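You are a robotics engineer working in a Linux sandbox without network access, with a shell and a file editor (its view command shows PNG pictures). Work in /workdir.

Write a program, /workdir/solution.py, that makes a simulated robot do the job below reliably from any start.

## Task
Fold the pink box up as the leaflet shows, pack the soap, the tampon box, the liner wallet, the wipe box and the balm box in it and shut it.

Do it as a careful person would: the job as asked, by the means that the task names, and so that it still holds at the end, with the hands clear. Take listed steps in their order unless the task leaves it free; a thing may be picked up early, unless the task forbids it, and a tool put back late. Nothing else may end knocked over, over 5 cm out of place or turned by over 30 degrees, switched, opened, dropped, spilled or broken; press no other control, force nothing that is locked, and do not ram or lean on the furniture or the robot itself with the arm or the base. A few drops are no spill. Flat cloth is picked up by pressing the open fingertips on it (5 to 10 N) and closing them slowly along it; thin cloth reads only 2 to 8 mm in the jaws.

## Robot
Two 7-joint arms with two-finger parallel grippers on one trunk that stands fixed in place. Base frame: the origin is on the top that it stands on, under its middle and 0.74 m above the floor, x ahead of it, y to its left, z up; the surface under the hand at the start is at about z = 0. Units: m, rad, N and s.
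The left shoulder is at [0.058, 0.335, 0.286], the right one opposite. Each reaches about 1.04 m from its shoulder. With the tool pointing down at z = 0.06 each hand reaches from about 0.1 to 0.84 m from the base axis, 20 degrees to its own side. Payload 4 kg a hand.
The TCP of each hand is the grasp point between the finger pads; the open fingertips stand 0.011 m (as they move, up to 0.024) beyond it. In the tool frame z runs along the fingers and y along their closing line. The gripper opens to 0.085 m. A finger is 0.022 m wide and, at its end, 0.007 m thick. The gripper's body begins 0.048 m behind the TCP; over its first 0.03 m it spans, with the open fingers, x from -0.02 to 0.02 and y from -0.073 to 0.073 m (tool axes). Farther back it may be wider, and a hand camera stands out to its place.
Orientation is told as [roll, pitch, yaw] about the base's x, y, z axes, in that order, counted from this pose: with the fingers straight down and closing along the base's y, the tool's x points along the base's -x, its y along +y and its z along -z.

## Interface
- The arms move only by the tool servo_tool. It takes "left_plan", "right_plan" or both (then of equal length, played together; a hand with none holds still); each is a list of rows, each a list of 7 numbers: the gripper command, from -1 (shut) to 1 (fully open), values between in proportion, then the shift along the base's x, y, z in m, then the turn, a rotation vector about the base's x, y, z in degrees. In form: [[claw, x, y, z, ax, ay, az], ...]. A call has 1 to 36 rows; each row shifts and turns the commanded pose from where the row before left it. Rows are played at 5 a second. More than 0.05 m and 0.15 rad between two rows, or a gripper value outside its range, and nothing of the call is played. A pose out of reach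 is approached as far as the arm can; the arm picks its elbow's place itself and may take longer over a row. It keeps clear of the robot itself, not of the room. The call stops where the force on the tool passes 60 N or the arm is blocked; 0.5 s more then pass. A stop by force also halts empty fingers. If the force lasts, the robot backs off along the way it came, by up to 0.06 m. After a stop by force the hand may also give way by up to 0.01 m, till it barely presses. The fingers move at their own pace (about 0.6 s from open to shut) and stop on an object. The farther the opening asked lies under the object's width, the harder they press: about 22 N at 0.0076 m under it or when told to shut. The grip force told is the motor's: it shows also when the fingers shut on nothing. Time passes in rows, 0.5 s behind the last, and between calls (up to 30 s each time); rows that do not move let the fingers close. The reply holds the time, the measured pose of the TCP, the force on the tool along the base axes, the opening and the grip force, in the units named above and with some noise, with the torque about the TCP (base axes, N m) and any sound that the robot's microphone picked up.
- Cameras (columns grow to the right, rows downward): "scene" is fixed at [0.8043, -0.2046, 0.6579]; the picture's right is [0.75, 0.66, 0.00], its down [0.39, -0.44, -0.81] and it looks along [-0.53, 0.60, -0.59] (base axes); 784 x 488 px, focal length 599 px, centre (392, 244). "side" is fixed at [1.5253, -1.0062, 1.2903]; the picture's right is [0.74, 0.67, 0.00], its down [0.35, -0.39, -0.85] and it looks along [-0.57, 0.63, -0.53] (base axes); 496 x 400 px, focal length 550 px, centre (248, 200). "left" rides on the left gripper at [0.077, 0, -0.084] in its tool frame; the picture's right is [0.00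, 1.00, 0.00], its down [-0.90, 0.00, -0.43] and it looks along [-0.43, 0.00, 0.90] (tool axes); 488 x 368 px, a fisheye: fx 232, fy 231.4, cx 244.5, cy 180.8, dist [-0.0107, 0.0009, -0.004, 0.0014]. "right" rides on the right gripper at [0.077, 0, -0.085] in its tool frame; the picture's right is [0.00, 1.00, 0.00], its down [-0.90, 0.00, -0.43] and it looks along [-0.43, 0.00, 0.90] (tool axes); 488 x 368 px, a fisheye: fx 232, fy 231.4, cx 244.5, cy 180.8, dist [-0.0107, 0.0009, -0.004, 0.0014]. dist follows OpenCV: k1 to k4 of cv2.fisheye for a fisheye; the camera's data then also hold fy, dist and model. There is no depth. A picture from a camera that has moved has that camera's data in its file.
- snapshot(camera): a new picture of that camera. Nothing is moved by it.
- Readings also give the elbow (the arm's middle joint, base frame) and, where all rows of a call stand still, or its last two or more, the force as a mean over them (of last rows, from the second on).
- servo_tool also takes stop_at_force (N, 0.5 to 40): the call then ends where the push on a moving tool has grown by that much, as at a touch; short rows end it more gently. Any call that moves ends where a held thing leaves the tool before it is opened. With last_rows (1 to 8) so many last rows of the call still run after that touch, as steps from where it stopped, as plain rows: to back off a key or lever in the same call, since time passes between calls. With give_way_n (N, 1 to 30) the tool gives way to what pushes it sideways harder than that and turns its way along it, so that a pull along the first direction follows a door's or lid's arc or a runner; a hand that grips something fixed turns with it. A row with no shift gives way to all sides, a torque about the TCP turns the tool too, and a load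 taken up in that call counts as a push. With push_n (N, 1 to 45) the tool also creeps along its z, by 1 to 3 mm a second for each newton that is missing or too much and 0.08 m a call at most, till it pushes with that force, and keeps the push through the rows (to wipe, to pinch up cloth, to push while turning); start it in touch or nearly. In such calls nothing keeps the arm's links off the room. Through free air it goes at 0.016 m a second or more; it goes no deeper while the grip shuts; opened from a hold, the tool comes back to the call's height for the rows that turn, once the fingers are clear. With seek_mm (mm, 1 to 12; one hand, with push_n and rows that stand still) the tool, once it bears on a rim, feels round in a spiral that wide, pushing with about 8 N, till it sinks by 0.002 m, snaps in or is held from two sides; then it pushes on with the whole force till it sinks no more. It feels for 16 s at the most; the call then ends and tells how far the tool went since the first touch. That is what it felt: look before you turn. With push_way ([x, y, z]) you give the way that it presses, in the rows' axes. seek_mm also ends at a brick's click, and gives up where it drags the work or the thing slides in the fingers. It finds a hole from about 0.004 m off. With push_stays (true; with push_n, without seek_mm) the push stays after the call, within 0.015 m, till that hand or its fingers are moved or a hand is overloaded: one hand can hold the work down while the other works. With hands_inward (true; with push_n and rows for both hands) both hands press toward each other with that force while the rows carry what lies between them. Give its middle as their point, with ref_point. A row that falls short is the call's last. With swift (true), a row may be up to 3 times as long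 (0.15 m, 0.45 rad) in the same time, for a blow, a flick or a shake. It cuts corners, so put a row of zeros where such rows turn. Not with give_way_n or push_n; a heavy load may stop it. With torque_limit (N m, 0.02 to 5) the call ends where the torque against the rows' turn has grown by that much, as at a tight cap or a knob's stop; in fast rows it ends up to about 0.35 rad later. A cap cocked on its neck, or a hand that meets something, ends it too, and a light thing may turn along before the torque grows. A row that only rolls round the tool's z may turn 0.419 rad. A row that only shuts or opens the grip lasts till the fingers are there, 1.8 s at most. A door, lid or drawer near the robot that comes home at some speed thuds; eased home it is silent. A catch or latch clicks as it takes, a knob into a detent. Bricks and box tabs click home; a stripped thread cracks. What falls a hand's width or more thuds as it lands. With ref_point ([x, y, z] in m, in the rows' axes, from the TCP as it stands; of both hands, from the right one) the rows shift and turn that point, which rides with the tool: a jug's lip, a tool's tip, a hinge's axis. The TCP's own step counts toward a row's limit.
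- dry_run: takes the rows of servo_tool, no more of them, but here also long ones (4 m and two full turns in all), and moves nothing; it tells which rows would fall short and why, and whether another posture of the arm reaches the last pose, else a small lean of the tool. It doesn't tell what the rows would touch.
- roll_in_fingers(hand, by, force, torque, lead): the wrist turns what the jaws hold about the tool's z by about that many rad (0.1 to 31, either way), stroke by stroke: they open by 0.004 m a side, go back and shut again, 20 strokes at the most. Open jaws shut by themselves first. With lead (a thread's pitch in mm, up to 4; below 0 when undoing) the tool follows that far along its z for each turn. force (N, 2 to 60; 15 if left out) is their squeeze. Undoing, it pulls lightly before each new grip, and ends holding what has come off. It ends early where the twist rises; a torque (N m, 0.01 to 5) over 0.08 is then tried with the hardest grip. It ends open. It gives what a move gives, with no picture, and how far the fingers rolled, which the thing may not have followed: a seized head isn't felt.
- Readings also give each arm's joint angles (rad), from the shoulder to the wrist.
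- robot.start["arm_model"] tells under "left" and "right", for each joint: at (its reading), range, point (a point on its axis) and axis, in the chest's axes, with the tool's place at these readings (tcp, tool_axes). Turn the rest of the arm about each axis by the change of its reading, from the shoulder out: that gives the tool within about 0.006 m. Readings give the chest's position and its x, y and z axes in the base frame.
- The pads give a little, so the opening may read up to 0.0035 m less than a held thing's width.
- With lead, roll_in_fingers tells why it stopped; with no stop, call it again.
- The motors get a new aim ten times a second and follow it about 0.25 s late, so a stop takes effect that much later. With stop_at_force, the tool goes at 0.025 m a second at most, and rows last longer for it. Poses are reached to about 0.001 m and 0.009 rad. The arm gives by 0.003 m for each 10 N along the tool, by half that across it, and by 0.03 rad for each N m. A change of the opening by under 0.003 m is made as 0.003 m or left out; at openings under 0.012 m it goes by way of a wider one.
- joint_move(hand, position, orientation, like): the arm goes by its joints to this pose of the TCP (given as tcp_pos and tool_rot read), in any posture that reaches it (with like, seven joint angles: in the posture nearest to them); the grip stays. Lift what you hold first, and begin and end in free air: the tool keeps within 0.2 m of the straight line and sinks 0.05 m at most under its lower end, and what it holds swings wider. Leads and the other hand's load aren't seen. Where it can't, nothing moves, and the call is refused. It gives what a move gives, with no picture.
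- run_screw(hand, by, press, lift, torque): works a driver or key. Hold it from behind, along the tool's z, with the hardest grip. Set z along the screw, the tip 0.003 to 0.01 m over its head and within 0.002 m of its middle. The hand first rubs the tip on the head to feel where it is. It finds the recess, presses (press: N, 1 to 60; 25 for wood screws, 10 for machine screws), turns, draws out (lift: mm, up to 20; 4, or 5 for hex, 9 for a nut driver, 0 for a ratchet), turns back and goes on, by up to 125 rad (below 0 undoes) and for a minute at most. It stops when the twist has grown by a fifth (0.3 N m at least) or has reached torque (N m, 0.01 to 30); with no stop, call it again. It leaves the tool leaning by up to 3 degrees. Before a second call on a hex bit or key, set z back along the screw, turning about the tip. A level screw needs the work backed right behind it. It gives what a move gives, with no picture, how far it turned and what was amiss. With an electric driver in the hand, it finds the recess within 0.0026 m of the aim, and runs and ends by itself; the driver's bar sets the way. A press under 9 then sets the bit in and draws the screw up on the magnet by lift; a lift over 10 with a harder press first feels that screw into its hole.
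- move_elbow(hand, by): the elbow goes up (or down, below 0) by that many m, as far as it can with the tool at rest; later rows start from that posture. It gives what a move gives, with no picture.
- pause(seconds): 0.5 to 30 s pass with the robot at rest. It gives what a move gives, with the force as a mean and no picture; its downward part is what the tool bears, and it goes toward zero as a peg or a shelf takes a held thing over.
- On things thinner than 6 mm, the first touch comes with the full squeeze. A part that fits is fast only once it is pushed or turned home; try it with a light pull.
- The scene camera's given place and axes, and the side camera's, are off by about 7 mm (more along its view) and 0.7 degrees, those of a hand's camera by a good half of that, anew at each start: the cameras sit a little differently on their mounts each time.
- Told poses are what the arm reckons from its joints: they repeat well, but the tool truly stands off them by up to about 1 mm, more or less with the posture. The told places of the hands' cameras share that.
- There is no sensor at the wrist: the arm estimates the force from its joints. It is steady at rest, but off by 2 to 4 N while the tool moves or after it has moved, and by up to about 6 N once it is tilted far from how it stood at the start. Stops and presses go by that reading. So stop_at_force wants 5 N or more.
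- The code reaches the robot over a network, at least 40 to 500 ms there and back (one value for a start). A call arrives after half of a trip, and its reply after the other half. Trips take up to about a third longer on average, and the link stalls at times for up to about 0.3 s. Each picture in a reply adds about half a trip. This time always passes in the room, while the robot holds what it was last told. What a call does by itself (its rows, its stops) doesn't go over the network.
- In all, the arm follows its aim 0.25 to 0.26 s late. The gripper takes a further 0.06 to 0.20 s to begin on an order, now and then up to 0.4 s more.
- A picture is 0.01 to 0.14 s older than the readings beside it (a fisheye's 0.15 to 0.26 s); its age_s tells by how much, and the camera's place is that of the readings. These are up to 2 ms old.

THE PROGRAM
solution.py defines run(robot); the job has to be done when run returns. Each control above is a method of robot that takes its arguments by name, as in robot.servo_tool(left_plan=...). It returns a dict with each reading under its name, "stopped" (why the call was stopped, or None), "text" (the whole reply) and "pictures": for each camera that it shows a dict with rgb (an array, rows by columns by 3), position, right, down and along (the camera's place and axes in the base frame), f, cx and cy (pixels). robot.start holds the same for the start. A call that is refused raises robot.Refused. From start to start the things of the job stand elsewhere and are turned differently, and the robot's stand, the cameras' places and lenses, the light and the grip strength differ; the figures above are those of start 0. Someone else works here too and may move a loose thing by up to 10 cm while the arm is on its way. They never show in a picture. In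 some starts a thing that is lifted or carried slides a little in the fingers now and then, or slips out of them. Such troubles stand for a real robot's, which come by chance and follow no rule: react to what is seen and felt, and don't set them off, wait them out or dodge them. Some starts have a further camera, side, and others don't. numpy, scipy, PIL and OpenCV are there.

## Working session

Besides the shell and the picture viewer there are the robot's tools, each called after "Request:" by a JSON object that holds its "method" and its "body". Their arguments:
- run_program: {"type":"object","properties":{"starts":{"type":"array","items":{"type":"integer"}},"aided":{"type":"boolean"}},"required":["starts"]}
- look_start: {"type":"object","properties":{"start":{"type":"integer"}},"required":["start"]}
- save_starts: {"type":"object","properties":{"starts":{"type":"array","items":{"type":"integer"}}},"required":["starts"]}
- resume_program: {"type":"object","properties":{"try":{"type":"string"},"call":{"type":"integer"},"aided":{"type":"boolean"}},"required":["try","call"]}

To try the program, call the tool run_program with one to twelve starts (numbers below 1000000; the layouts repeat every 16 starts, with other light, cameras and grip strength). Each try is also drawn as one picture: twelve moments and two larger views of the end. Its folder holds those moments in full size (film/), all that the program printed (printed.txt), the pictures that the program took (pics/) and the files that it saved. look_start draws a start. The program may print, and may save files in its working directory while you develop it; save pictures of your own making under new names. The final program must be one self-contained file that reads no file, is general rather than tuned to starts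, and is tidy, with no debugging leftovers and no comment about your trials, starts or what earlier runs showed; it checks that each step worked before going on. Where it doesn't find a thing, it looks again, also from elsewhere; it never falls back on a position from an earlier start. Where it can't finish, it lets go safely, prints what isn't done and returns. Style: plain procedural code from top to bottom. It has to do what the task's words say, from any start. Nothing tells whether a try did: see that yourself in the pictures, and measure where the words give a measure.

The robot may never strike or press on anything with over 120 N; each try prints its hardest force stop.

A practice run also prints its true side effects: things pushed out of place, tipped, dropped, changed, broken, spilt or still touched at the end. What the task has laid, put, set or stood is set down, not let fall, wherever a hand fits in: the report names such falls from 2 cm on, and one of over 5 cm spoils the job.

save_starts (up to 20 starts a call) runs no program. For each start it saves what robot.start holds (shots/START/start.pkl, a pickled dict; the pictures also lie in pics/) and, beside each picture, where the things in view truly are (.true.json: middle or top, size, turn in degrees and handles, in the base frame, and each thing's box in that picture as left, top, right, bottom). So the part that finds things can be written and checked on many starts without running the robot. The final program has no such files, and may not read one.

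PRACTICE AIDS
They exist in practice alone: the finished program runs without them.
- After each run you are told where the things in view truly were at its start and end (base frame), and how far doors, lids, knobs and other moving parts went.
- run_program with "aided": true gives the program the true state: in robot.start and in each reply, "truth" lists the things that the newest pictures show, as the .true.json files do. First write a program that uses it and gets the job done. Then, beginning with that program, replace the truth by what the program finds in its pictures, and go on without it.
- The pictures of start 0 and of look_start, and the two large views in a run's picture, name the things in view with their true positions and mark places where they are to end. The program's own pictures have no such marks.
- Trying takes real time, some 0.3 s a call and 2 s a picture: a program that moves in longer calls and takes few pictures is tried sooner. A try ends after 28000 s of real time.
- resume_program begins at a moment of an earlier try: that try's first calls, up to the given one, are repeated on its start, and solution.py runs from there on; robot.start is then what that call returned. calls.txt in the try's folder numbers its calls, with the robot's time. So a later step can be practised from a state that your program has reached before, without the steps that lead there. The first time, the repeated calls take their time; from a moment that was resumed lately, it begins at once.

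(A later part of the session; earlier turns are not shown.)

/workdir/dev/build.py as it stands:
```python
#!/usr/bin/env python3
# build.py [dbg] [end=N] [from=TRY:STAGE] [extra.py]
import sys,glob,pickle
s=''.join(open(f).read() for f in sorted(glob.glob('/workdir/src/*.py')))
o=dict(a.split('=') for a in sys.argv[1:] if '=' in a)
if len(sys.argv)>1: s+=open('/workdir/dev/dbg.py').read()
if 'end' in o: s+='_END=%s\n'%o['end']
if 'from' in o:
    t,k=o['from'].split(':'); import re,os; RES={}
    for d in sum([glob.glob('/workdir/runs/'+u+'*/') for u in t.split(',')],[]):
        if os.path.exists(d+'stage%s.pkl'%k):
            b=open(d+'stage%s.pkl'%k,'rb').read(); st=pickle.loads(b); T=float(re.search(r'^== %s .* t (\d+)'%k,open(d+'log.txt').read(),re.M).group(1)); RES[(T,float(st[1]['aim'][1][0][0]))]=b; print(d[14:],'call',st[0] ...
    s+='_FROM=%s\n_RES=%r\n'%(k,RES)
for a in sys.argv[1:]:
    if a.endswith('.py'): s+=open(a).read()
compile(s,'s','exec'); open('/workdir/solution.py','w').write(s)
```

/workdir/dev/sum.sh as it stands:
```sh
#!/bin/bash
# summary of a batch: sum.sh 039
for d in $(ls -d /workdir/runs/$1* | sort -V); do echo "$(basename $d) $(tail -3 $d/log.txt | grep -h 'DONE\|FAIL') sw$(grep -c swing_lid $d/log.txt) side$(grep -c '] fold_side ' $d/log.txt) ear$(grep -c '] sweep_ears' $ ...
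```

```bash
cd /workdir; dev/build.py; dev/sum.sh 041 | cut -c1-300; grep -h "DROP\|NOTUCK" runs/041*/log.txt | tr '\n' ';'
```

```text
041_start304 FAIL RuntimeError('there is no place for the tampon box within reach') sw0 side2 ear4 roll2 pin3 wing4 clk2   row 21 (left hand): left;[72|207] pinch_front;  row 3 (right hand): left;[75|214] look;
041_start307 FAIL RuntimeError('there is no place for the tampon box within reach') sw0 side2 ear4 roll2 pin1 wing4 clk2 
041_start309 FAIL RuntimeError('the front wall did not lock') sw0 side2 ear4 roll2 pin6 wing0 clk2   REACH right hand out of re  row 6 (row 6: joint 6, 7 at its end (1 i;[71|214] pinch_front;  REACH right hand out of re  row 2 (row 2: joint 6, 7 at its end (1 i;  elbow r +6;  REACH right hand out of
041_start314 FAIL RuntimeError('the sides do not stay up') sw0 side2 ear0 roll0 pin0 wing0 clk0   REACH left hand out of rea row 18 (row 18: joint 1, 7 at its end (1 ;  elbow l +1;  REACH left hand out of rea row 27 (row 27: joint 1, 7 at its end (1 ;[49|134] fold_side;  REACH left hand out of rea r
041_start316 FAIL RuntimeError('there is no place for the tampon box within reach') sw0 side2 ear4 roll2 pin2 wing4 clk2 
041_start319 FAIL RuntimeError('there is no place for the tampon box within reach') sw0 side0 ear0 roll0 pin0 wing0 clk0 
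  DROP tampon box at X 120;  DROP tampon box at X 114;  DROP tampon box at X 118;
```

```bash
cd /workdir && ls && ls runs | tail -20 && wc -l src/* && cat dev/rec.py && cat dev/faults.py && cat dev/sum.sh
```

```text
dev
keep
pics
runs
shots
solution.py
src
start0
state.txt
038_start101
039_start111
039_start208
039_start209
039_start210
039_start211
039_start212
039_start213
039_start214
039_start216
039_start218
039_start221
039_start222
040_start1
041_start304
041_start307
041_start309
041_start314
041_start316
041_start319
  304 src/a_base.py
  332 src/b_vision.py
  355 src/c_things.py
  525 src/d_carton.py
   44 src/e_main.py
 1560 total
import pickle,glob,numpy as np,cv2
def load(run,name='rec'):
    f=open(glob.glob('/workdir/runs/'+run)[0]+'/'+name+'.pkl','rb'); L=[]
    try:
        while 1: L.append(pickle.load(f))
    except EOFError: return L
def prog():
    g={}; exec(compile(''.join(open(f).read() for f in sorted(glob.glob('/workdir/src/*.py'))),'prog','exec'),g); return g
def view(g,v):
    g['state'].update(v['st']); return g['segment'](dict(v['view'],rgb=cv2.imdecode(v['view']['rgb'],1)))
def swivel(r,h):
    n={1:'left',-1:'right'}[h]; from scipy.spatial.transform import Rotation as R
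    A=R.from_euler('xyz',r[n+'_tool_rot']).as_matrix(); s=r['st']['shoulder'][h]; w=1e3*np.array(r[n+'_tcp_pos'])+A[:,2]*312-s; e=1e3*np.array(r[n+'_elbow'])-s
    u=w/np.linalg.norm(w); side=np.cross([0,0,1],u); side/=np.linalg.norm(side); up=np.cross(u,side); return np.degrees(np.arctan2(e@side,e@up))

_F={}
_ow,_tl=over_walls,tuck_lid
def _rng():
    if 'r' not in _F: _F['r']=np.random.default_rng(int(state['reply']['time_s']*10)); _F['drop']=set(_F['r'].choice(list(SIZE)[1:],2,replace=False))
    return _F['r']
def over_walls(hand,target):
    r=_rng(); _ow(hand,target); f=_sys._getframe(1); name=f.f_locals['name']
    if f.f_back.f_code.co_name=='pack' and name in _F['drop']:
        _F['drop'].remove(name); i=HANDS.index(hand); q=state['queue']; P=np.array([x[i] for x in q]); X=r.uniform(abs(to_box(target[:2])[0]),135)
        d=abs(to_box(P[:,:2])[:,0]); k=int(np.argmax(d<=X+.01)); a=(d[k-1]-X)/(d[k-1]-d[k]); last=q[k-1]+a*(q[k]-q[k-1])
        state['queue']=q[:k]+[last]; state['pose']=dict(zip(HANDS,last)); w=here(hand)[6]
        move(hand,[here(hand,opening=w+22)]*4+[here(hand,opening=w)]*3); play(); _log('  DROP',name,'at X %.0f'%X)
def tuck_lid():
    if 't' in _F: return _tl()
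    _F['t']=_rng().integers(2); _log('  NOTUCK',_F['t']); move(LEFT,front_finger(-130,70,14))
    if _F['t']: move(RIGHT,[lid_press(a,100,-1) for a in (28,20,14,8)],speed=60)
    else: _F['skip']=1
_pl=press_lid
def press_lid():
    if not _F.pop('skip',0): _pl()
_lr=lid_rise
def lid_rise():
    a=_lr(); _log('  rise %.0f m%.2f'%(a,state['box']['match']),_boxs(True)); return a
#!/bin/bash
# summary of a batch: sum.sh 039
for d in $(ls -d /workdir/runs/$1* | sort -V); do echo "$(basename $d) $(tail -3 $d/log.txt | grep -h 'DONE\|FAIL') sw$(grep -c swing_lid $d/log.txt) side$(grep -c '] fold_side ' $d/log.txt) ear$(grep -c '] sweep_ears' $d/log.txt) roll$(grep -c '] roll_front' $d/log.txt) pin$(grep -c '] pinch_front' $d/log.txt) wing$(grep -c '] fold_wing ' $d/log.txt) clk$(grep -o click $d/log.txt | wc -l) $(grep -h -A1 'STOP\|REACH\|False' $d/log.txt | grep -v '^--' | sed 's/STOP stopped in //; s/the force on.*/force/; s/the held thing.*/left/; s/^\(\[[0-9|]*\] [a-z_]*\).*/\1/' | cut -c1-70 | tr '\n' ';')"; done
```

```bash
cd /workdir && cat src/a_base.py
```

```text
"""Fold the letterbox carton, pack the five things in it and shut it.

Lengths are in mm and angles in degrees.

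The box frame has its origin under the middle of the carton's floor, with Y
toward the lid. While the carton is worked on, its lid points at the robot, so
that X points to the robot's left.

A hand's pose is [x, y, z, heading, lean x, lean y, opening] in the base frame:
the place of the fingertips, the direction in which the hand's camera stands
out, the direction and angle by which the wrist leans, and the jaws' opening.

A hand is LEFT (1) or RIGHT (-1). Moves in the box frame are written for the
left hand, and are mirrored for the right one.
"""
import re
from contextlib import suppress

import cv2
import numpy as np
from scipy import ndimage
from scipy.spatial.transform import Rotation

LEFT, RIGHT = 1, -1
HANDS = (LEFT, RIGHT)
NAME = {LEFT: "left", RIGHT: "right"}
TOOL_DOWN = np.diag([-1.0, 1.0, -1.0])
UP = np.array([0, 0, 1.0, 0, 0, 0, 0])
OPEN = 85
HALF_FINGER = 11
NEAREST, FARTHEST = 258, 700  # from a shoulder to its wrist
OUTWARD, FRONT = 0, -90  # headings in the box frame

# Length, width across the jaws and height, in the order of packing.
SIZE = {"soap": (66, 42, 22), "tampon box": (50, 56, 26),
        "liner wallet": (70, 50, 18), "wipe box": (66, 44, 20),
        "balm box": (66, 22, 22)}

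# Hue, leeway of the hue and least saturation, against the grey of the table.
COLOUR = {"box": (0, 20, 0.18), "soap": (-100, 17, 0.22),
          "tampon box": (178, 13, 0.24), "liner wallet": (64, 20, 0.15),
          "wipe box": (144, 19, 0.14), "balm box": (-44, 16, 0.3)}

# What is known and what has been ordered; filled in by wake_up().
state = {}


# ---------------------------------------------------------------- geometry

def sin(angle):
    return np.sin(np.radians(angle))


def cos(angle):
    return np.cos(np.radians(angle))


def wrap(angle, period=360):
    return (angle + period / 2) % period - period / 2


def bearing(vector):
    return np.degrees(np.arctan2(vector[1], vector[0]))


def toward(angle):
    return np.array([cos(angle), sin(angle)])


def rotation(x, y, z):
    """Matrix of a rotation vector."""
    return cv2.Rodrigues(np.radians([x, y, z]))[0]


def turned(point, angle, about=(0, 0)):
    """A point of a plane, or an array of them, turned about another."""
    return (np.asarray(point) - about) @ rotation(0, 0, angle)[:2, :2].T + about


def frame_yaw():
    """The box frame's yaw; a carton that lies the wrong way round counts as turned."""
    return 90 + wrap(state["box"]["yaw"] - 90, 180)


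def place_of(body):
    return np.array([body["x"], body["y"]])


def to_base(point):
    return turned(point, frame_yaw()) + place_of(state["box"])


def to_box(point):
    return turned(point - place_of(state["box"]), -frame_yaw())


# ------------------------------------------------------------------ motion

def tool_axes(heading, lean_x, lean_y):
    return rotation(-lean_y, lean_x, 0) @ rotation(0, 0, heading + 180) @ TOOL_DOWN


def heading_and_lean(axes):
    up = -axes[:, 2]
    lean = toward(bearing(up)) * bearing((up[2], np.hypot(up[0], up[1])))
    return bearing(rotation(lean[1], -lean[0], 0) @ axes[:, 0]), lean


def tip_length(opening):
    """How far the fingertips stand beyond the TCP."""
    return np.sqrt(57.5 ** 2 - (opening / 2 - 5.6) ** 2) - 33.1


def tcp_of(pose):
    axes = tool_axes(*pose[3:6])
    return pose[:3] - axes[:, 2] * tip_length(pose[6]), axes


def reading(hand, name):
    return np.array(state["reply"][NAME[hand] + "_" + name])


def gap(hand):
    """The measured opening of the jaws."""
    return 1000 * float(reading(hand, "grip_width"))


def push_on(hand):
    return np.linalg.norm(reading(hand, "ft_force"))


def measured(hand):
    axes = Rotation.from_euler("xyz", reading(hand, "tool_rot")).as_matrix() @ TOOL_DOWN
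    return 1000 * reading(hand, "tcp_pos"), axes


def adopt_measured(hand, opening):
    """Take the hand's measured pose as the one from which the next rows start."""
    place, axes = measured(hand)
    heading, lean = heading_and_lean(axes)
    wound = (bearing(place - state["shoulder"][hand])
             - hand * np.degrees(reading(hand, "joint angles")[6]))
    state["aim"][hand] = place, axes
    state["pose"][hand] = np.r_[place + axes[:, 2] * tip_length(opening),
                                wound + wrap(heading - wound), lean, opening]


def wrist_of(hand, target):
    """Where the wrist is at a pose, seen from the shoulder."""
    return target[:3] - 330 * tool_axes(*target[3:6])[:, 2] - state["shoulder"][hand]


def strain(hand, target):
    """How far a pose lies outside of the arm's easy reach, in distance and in twist."""
    wrist = wrist_of(hand, target)
    distance = np.linalg.norm(wrist)
    twist = abs(target[3] - bearing(wrist)) + np.hypot(*target[4:6])
    return max(0, NEAREST - distance, distance - FARTHEST) + max(0, twist - 150)


def off_shoulder(hand, target):
    """The pose, moved outward if the wrist would be too near the shoulder."""
    wrist = wrist_of(hand, target)
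    missing = np.sqrt(max(0, NEAREST ** 2 - wrist[2] ** 2)) - np.hypot(*wrist[:2])
    return target + np.pad(max(0, missing) * toward(bearing(wrist)), (0, 5))


def first_in_reach(hand, targets):
    return min(targets, key=lambda target: strain(hand, target))


def pose(hand, point, heading=OUTWARD, out=0, back=0, opening=0, edge=0):
    """The pose with the fingertips at a point of the box frame.

    The wrist leans outward by `out` and toward the lid by `back`. With `edge`,
    the point is at the fingers' edge under the camera (1) or the far one (-1).
    """
    tip = point - edge * HALF_FINGER * tool_axes(heading, out, back)[:, 0]
    yaw = frame_yaw()
    return np.r_[to_base((hand * tip[0], tip[1])), tip[2],
                 yaw - 90 + hand * (heading + 90), turned((hand * out, back), yaw), opening]


def here(hand, z=None, opening=None):
    """The hand's last pose, at another height or with another opening."""
    now = state["pose"][hand].copy()
    now[2] = now[2] if z is None else z
    now[6] = now[6] if opening is None else opening
    return now


def drawn_back(target, by):
    """The pose that lies so far back along the fingers."""
    return target - np.r_[by * tool_axes(*target[3:6])[:, 2], 0, 0, 0, 0]


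def move(hand, path, other=None, speed=220):
    """Queue a pose or a list of poses for a hand, and likewise for the other hand."""
    paths = {h: np.atleast_2d(np.array(here(h) if p is None else p, float))
             for h, p in ((hand, path), (-hand, other))}
    for i in range(max(len(p) for p in paths.values())):
        start = np.array([here(h) for h in HANDS])
        end = np.array([paths[h][min(i, len(paths[h]) - 1)] for h in HANDS])
        step = end - start
        shift = np.linalg.norm(step[:, :3], axis=1)
        turn = abs(step[:, 3]) + np.linalg.norm(step[:, 4:6], axis=1)
        jaws = abs(step[:, 6])
        rows = int(np.ceil(max(1, *(5 * shift / speed), *(turn / 8.4),
                               *((shift + 0.45 * turn + 0.3 * jaws) / 49),
                               *(jaws / 2 / min(speed / 5, 15))) - 1e-6))
        state["queue"] += [start + step * (k + 1) / rows for k in range(rows)]
        state["pose"] = dict(zip(HANDS, end))


def move_both(path_of, speed=220):
    """Queue a move that the two hands make as mirror images."""
    move(LEFT, path_of(LEFT), path_of(RIGHT), speed)


def capped(vector, length):
    return np.round(vector * length / max(length, np.linalg.norm(vector)), 1)


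def rows_for(hand, poses):
    """The rows through these poses; what one row leaves undone is made up by the next."""
    rows = []
    for target in poses:
        (place, axes), (new_place, new_axes) = state["aim"][hand], tcp_of(target)
        shift = capped(new_place - place, 49.8)
        turn = capped(np.degrees(Rotation.from_matrix(new_axes @ axes.T).as_rotvec()), 8.5)
        state["aim"][hand] = place + shift, rotation(*turn) @ axes
        rows.append(np.r_[np.clip(2 * target[6] / OPEN - 1, -1, 1), shift / 1000, turn].tolist())
    return rows


def note(reply):
    state["reply"] = {**state["reply"], **reply}
    state["heard"] += str(reply.get("heard") or "")
    return reply


def play(carrying=False):
    """Play the queued moves; False if they were cut short.

    Card that springs off the fingers is told as a lost load, so that stop
    counts only while something is being carried.
    """
    queue, state["queue"] = state["queue"], []
    while queue:
        plans = {NAME[h] + "_plan": rows_for(h, [row[i] for row in queue[:36]])
                 for i, h in enumerate(HANDS)}
        reply = note(state["robot"].servo_tool(**plans))
        stop = reply["stopped"] or ""
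        if not stop and "hand out of reach" not in reply["text"]:
            queue = queue[36:]
            continue
        row = re.search(r"row (\d+)", stop)
        done = max(0, min(int(row.group(1)) - 2 if row else 35, len(queue) - 1))
        end = dict(state["pose"])
        for h, last in zip(HANDS, queue[done]):
            adopt_measured(h, last[6])
        if carrying or "left the tool" not in stop:
            return False
        move(LEFT, *queue[done])
        queue, state["queue"], state["pose"] = state["queue"] + queue[done + 1:], [], end
    return True


def wait(seconds):
    note(state["robot"].pause(seconds=seconds))


def rise(z):
    """Queue a move of both hands straight up to at least that height."""
    move_both(lambda h: here(h, z=max(z, here(h)[2])))


def press(hand, target, force):
    """Press down at a pose with about that force; False if nothing bears the hand there."""
    depth = force / 5
    for _ in range(3):
        move(hand, target - depth * UP, speed=50)
        if not play():
            return False
        missing = force - reading(hand, "ft_force")[2]
        if missing < 4 or missing > force - 4:
            break
        depth += missing / 2.5
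    return missing < force / 3


def settle():
    """With both hands free, raise an elbow that has swung aside, and trim the hands' aims."""
    if max(push_on(hand) for hand in HANDS) > 8:
        return
    for hand in HANDS:
        across = toward(bearing(wrist_of(hand, here(hand))) + 90)
        if abs((1000 * reading(hand, "elbow") - state["shoulder"][hand])[:2] @ across) > 130:
            with suppress(state["robot"].Refused):
                note(state["robot"].move_elbow(hand=NAME[hand], by=0.2))
        place, axes = measured(hand)
        state["aim"][hand] = (place + state["aim"][hand][0]) / 2, axes
```

```bash
cd /workdir && cat src/c_things.py
```

```text
# ----------------------------------------------------------------- looking

def survey():
    """Pictures of the whole table from both hands, from three sides."""
    views = []
    rise(130)
    for left, right in (((340, 520, 250, 90), (330, 130, 250, 90)),
                        ((340, 480, 250, 0), (290, 150, 190, 0)),
                        ((340, 370, 190, -90), (330, -50, 250, -90))):
        move(LEFT, left + (0, 0, OPEN), right + (0, 0, OPEN))
        views += [snapshot(hand) for hand in HANDS]
    return views


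def find_everything():
    """Find the flat carton and the things, and calibrate the hands' cameras on the carton."""
    views = [dict(state["robot"].start["pictures"][NAME[hand]], hand=hand) for hand in HANDS]
    for _ in range(3):
        views += survey()
        state["mount"] = {hand: np.zeros(6) for hand in HANDS}
        state["grey"] = {hand: table_grey([view for view in views if view["hand"] == hand])
                         for hand in HANDS}
        views = [segment(view) for view in views]
        blank = rough_place(views, {"name": "box"}, 3, range(-90, 270, 6))
        state["box"] = fit(views, blank, PLACE, calibrate=True)
        state["things"] = {name: find_thing(views, name) for name in SIZE}
        if state["box"]["match"] > 0.85 and all(state["things"].values()):
            return
        views = []
    raise RuntimeError("the flat box and the five things were not all found")


def rest_pose(hand):
    """Beside the box, out of the other hand's way."""
    x, y = place_of(state["box"])
    return np.array([max(x, 350), y + 260 * hand, 150, 90 * hand, 0, 0, here(hand)[6]])


def locate(view, folds):
    """Update the box's place and the angles of the named creases; False if it is not there."""
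    box = fit([view], state["box"], PLACE)
    for name in folds:
        box = best_of([view], box, [{}] + [{name: angle} for angle in range(0, 101, 10)])
    box = fit([view], box, {**PLACE, **dict.fromkeys(folds, 8)})
    if box["match"] > 0.85:
        state["box"] = box
    return box["match"] > 0.85


def look(hand, *folds, y=0):
    """Look at the box from above, and measure the angles of the named creases."""
    for attempt in range(3):
        rise(75)
        above = [pose(hand, (-10, y, 165 + 25 * attempt), heading, *(lean * toward(heading)), OPEN)
                 for heading in range(OUTWARD, FRONT, -10) for lean in range(0, 31, 3)]
        move(hand, first_in_reach(hand, above), rest_pose(-hand))
        view = picture(hand)
        if locate(view, folds):
            return [state["box"][name] for name in folds]
        views = [segment(view) for view in survey()] if attempt else [view]
        yaws = state["box"]["yaw"] + np.arange(-48, 49, 6)
        state["box"] = rough_place(views, state["box"], 10, yaws)
    raise RuntimeError("the box is not to be seen in the shape that it should have")


# -------------------------------------------------------------- the things

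# For each thing, its place in the box and the offset at which it comes down.
SLOT = {"soap": ((-8, -23), (0, 0)), "tampon box": ((-71, -16), (-5, 0)),
        "liner wallet": ((45, 31), (0, 7)), "wipe box": ((-30, 35), (-3, 7)),
        "balm box": ((63, -23), (5, 0))}

# Places beside the work area, where things are put out of the way.
SIDINGS = {RIGHT: [(365, -325), (410, -250), (315, -250), (315, -325), (410, -325)],
           LEFT: [(370, 480), (370, 400), (370, 570), (370, 320)]}
WORK_HALF_WIDTH = 205


def hand_for(thing):
    return LEFT if thing["y"] > max(150, state["box"]["y"]) else RIGHT


def footprint(thing):
    corners = dense([(-1, -1), (1, -1), (1, 1), (-1, 1)], 0.25) * thing["size"][:2] / 2
    return turned(corners, thing["yaw"]) + place_of(thing)


def clearance(points, name):
    """The least distance of the points from the other things and from the box's walls."""
    blocks = [(place_of(thing), thing["yaw"], thing["size"][:2])
              for thing in state["things"].values() if thing["name"] != name]
    if state["box"].get("front wall", 0) > 45:
        walls = [((0, -71), (226, 10))]
        walls += [((111.5 * s, 0), (3, 148)) for s in HANDS]
        walls += [((86 * s, 71), (51, 3)) for s in HANDS]
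        blocks += [(to_base(middle), frame_yaw(), size) for middle, size in walls]
    return min((abs(turned(points - middle, -yaw)) - np.divide(size, 2)).max(axis=1).min()
               for middle, yaw, size in blocks)


def finger_points(grip):
    """Points around the two fingers, seen from above."""
    points = [(x, s * (grip[6] / 2 + y)) for x in (-11, 0, 11) for y in (0, 5, 10, 15)
              for s in HANDS]
    return turned(points, grip[3]) + grip[:2]


def lies_flat(thing):
    return thing["size"] == SIZE[thing["name"]] and np.hypot(thing["pitch"], thing["roll"]) < 7


def grip_pose(thing, heading, lean, opening):
    """Jaws around a thing, with the wrist leaning along the heading."""
    height = thing["size"][2]
    z = thing["z"] - height / 2 + max(height - 14, 3 + HALF_FINGER * sin(abs(lean)))
    return np.r_[place_of(thing), z, heading, lean * toward(heading), min(OPEN, opening)]


def choose_grip(hand, thing):
    """The best heading and lean to take a thing with, and its width across the jaws.

    The jaws never close on its two broad faces, or it could not be laid flat.
    """
    grips = []
    for quarter in range(4):
        heading, across = wrap(thing["yaw"] + 90 * quarter), 1 - quarter % 2
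        width = thing["size"][across]
        awkward = (22 * (width != SIZE[thing["name"]][1]) + 150 * abs(thing_axes(thing)[2, across])
                   + abs(heading - here(hand)[3]) / 20)
        for lean in range(-42, 43, 3):
            grip = grip_pose(thing, heading, lean, width + 16)
            if width in SIZE[thing["name"]][:2] and not strain(hand, grip):
                cramped = max(0, 3 - clearance(finger_points(grip), thing["name"]))
                grips.append((awkward + abs(lean) + 10 * cramped, heading, lean, width))
    if not grips:
        raise RuntimeError("the %s is out of reach" % thing["name"])
    return min(grips)[1:]


def travel(hand, target):
    """Queue a straight move that is bent outward where it would pass close to the shoulder."""
    straight = np.linspace(here(hand), target, 7)[1:]
    bent = [off_shoulder(hand, on_way) for on_way in straight]
    move(hand, target if np.allclose(bent, straight) else bent)


def search(name):
    """Look all over the table for a thing that is not where it was."""
    views = [segment(view) for view in survey()]
    thing = find_thing(views, name)
    if not thing:
        raise RuntimeError("the %s was not found" % name)
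    state["things"][name] = thing
    move_both(rest_pose)


def approach(name):
    """Hover over a thing till it is seen to lie where it was expected; gives hand and grip."""
    for _ in range(6):
        thing = state["things"][name]
        hand = hand_for(thing)
        heading, lean, _ = choose_grip(hand, thing)
        hover = drawn_back(grip_pose(thing, heading, lean, OPEN), 85)
        rise(90)
        if np.linalg.norm(here(-hand)[:2] - hover[:2]) < 300:
            move(-hand, [370, thing["y"] - 320 * hand, 150, -90 * hand, 0, 0, OPEN])
        travel(hand, hover)
        views = [picture(hand)]
        seen = find_thing(views, name)
        if not seen or seen["match"] < 0.9 or not lies_flat(seen):
            for aside in (-55, 55):
                move(hand, hover + np.r_[turned((-80, aside), heading), 50, 0, 0, 0, 0])
                views.append(picture(hand))
            seen = find_thing(views, name, may_lean=True)
        if not seen or seen["match"] < 0.5:
            search(name)
            continue
        state["things"][name] = seen
        grip = choose_grip(hand, seen)
        if np.linalg.norm(place_of(seen) - place_of(thing)) < 12 and abs(grip[0] - heading) < 20:
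            return hand, grip
    raise RuntimeError("the %s could not be made out" % name)


def holds(hand, width):
    return abs(gap(hand) - width + 1) < 4.5


def pick_up(hand, name, heading, lean, width):
    """Take a thing and lift it just over the others; False if it is not in the jaws."""
    around = grip_pose(state["things"][name], heading, lean, width + 16)
    around[6] += 2 * np.clip(clearance(finger_points(around), name) + 5, -4, 0)
    move(hand, around + 55 * UP)
    move(hand, around, speed=90)
    if play():
        move(hand, [here(hand, opening=width - 10)] * 3)
        play()
        if holds(hand, width):
            move(hand, here(hand) + 33 * UP, speed=120)
            return play(carrying=True) and holds(hand, width)
    move(hand, [here(hand, opening=around[6])] * 3)
    play()
    return False


def put_down(hand, width, target, beside):
    """Lower the held thing beside the target, slide it there and let go."""
    move(hand, [beside + 2 * UP, target], speed=80)
    arrived = play(carrying=True) and holds(hand, width)
    move(hand, [here(hand, opening=width + 5)] * 3)
    move(hand, here(hand, z=90))
    return arrived


def over_walls(hand, target):
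    """Queue the carrying of a thing to above the target: low, and higher only at the box."""
    path = np.linspace(here(hand), target, 21)
    high = np.all(abs(to_box(path[:, :2]) - (0, 90)) < (205, 255), axis=1)
    high &= state["box"].get("front wall", 0) > 45
    tallest = max(thing["size"][2] for thing in state["things"].values())
    path[:, 2] = target[2] + np.where(high, 68, tallest + 7)
    steps = np.flatnonzero(high[1:] != high[:-1])
    for index in sorted({0, *steps, *(steps + 1), 20}):
        travel(hand, path[index])


def carry(hand, name, grip, target, offset=(0, 0)):
    """Take a thing and set it down at a pose; if that fails, find out where it is."""
    width = grip[2]
    home = grip_pose(state["things"][name], *grip[:2], target[6])
    beside = target + np.r_[offset, 0, 0, 0, 0, 0]
    if pick_up(hand, name, *grip):
        over_walls(hand, beside)
        if play(carrying=True) and holds(hand, width):
            if put_down(hand, width, target, beside):
                return True
        elif holds(hand, width):
            over_walls(hand, home)
            put_down(hand, width, home, home)
    elif holds(hand, width):
        put_down(hand, width, home, home)
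    move(hand, [here(hand, z=90), here(hand, z=170, opening=OPEN)])
    seen = find_thing([picture(hand)], name)
    if seen and seen["match"] > 0.6:
        state["things"][name] = seen
    else:
        search(name)
    return False


def set_aside(hand, name, grip):
    """Lay a thing flat on a free place beside the work area, where it is easy to take."""
    thing, (heading, lean, width) = state["things"][name], grip
    up = thing_axes(thing)[:, 2]
    a, b, c = SIZE[name]
    tilt = bearing((up[2], up[:2] @ toward(heading))) + 90 * (thing["size"][2] != c)
    righted = lean - np.clip(lean - tilt, -50, max(lean, 20))
    z = (((a + b - width) * abs(sin(tilt - righted)) + c * abs(cos(tilt - righted))) / 2
         + (grip_pose(thing, *grip)[2] - thing["z"]) * cos(righted))
    options = []
    for rank, place in enumerate(SIDINGS[hand]):
        for quarters in range(3):
            facing = 90 * hand * (1 - quarters)
            moved = level_thing(name, place, facing + 90 * (width == a))
            target = grip_pose(moved, facing, lean - righted, width + 16)
            if not strain(hand, target):
                retake = grip_pose(moved, moved["yaw"], 0, b + 16)
                room = clearance(np.vstack([footprint(moved), finger_points(target),
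                                            finger_points(retake)]), name)
                cost = rank + quarters / 4 + 20 * abs(cos(moved["yaw"])) - 10 * min(room, 6)
                options.append((cost, target, moved))
    if not options:
        raise RuntimeError("there is no place for the %s within reach" % name)
    _, target, moved = min(options, key=lambda option: option[0])
    target[2], target[6] = z, width - 10
    done = carry(hand, name, grip, target)
    if done:
        state["things"][name] = moved
    return done


def in_the_way():
    """The things that lie where the box is to be folded, or across the right hand's sidings."""
    return [thing for thing in state["things"].values()
            if footprint(thing)[:, 1].min() < WORK_HALF_WIDTH
            and np.linalg.norm(SIDINGS[RIGHT] - place_of(thing), axis=1).min() > 15]


def clear_work_area():
    for _ in range(12):
        if in_the_way():
            name = min(in_the_way(), key=lambda thing: thing["y"])["name"]
            hand, grip = approach(name)
            set_aside(hand, name, grip)
            continue
        rise(90)
        move(RIGHT, (320, -110, 220, -90, 0, 0, OPEN))
        view = picture(RIGHT)
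        for name in SIZE:
            seen = find_thing([view], name)
            if seen and seen["match"] > 0.75 and hand_for(seen) == RIGHT:
                state["things"][name] = seen
        if not in_the_way():
            return
    raise RuntimeError("the work area could not be cleared")


def is_packed(thing):
    """Whether a thing lies flat on the box's floor, in its own place."""
    miss = to_box(place_of(thing)) - SLOT[thing["name"]][0]
    return (lies_flat(thing) and thing["z"] < 24 and np.all(abs(miss) < 7)
            and abs(to_box(footprint(thing))[:, 0]).max() < 100
            and abs(wrap(thing["yaw"] - frame_yaw(), 180)) < 12)


def pack(hand, name, grip):
    """Put a thing in its place in the box, and see how it lies there."""
    (slot, offset), (_, lean, width) = SLOT[name], grip
    packed = level_thing(name, to_base(slot), frame_yaw(), ground=3)
    target = grip_pose(packed, frame_yaw() - 90 + 90 * hand, lean, width - 10)
    if not carry(hand, name, grip, target, turned(offset, frame_yaw())):
        return False
    move(hand, pose(hand, (hand * slot[0] - 45, 0, 130), opening=OPEN))
    view = picture(hand)
    seen = locate(view, ()) and find_thing([view], name)
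    state["things"][name] = seen or packed
    return bool(seen) and seen["match"] > 0.78


def pack_things():
    """Pack the things in their order. After a mishap, those in the box are checked again."""
    state["box"].update({"floor": 0, "back wall": 14, "lid": 3})
    look(LEFT, "back wall", "flap", y=30)
    centre_box()
    look(LEFT, y=30)
    waiting = list(SIZE)
    for _ in range(30):
        rise(90)
        move_both(rest_pose)
        if not waiting:
            return
        name = waiting[0]
        hand, grip = approach(name)
        thing = state["things"][name]
        if not is_packed(thing):
            handy = lies_flat(thing) and grip[2] == SIZE[name][1] and abs(grip[1]) < 16
            if not (pack if handy else set_aside)(hand, name, grip):
                look(hand, y=30)
                waiting = list(SIZE)
                continue
        if is_packed(state["things"][name]):
            waiting.remove(name)
    raise RuntimeError("the things could not all be put in their places")
```

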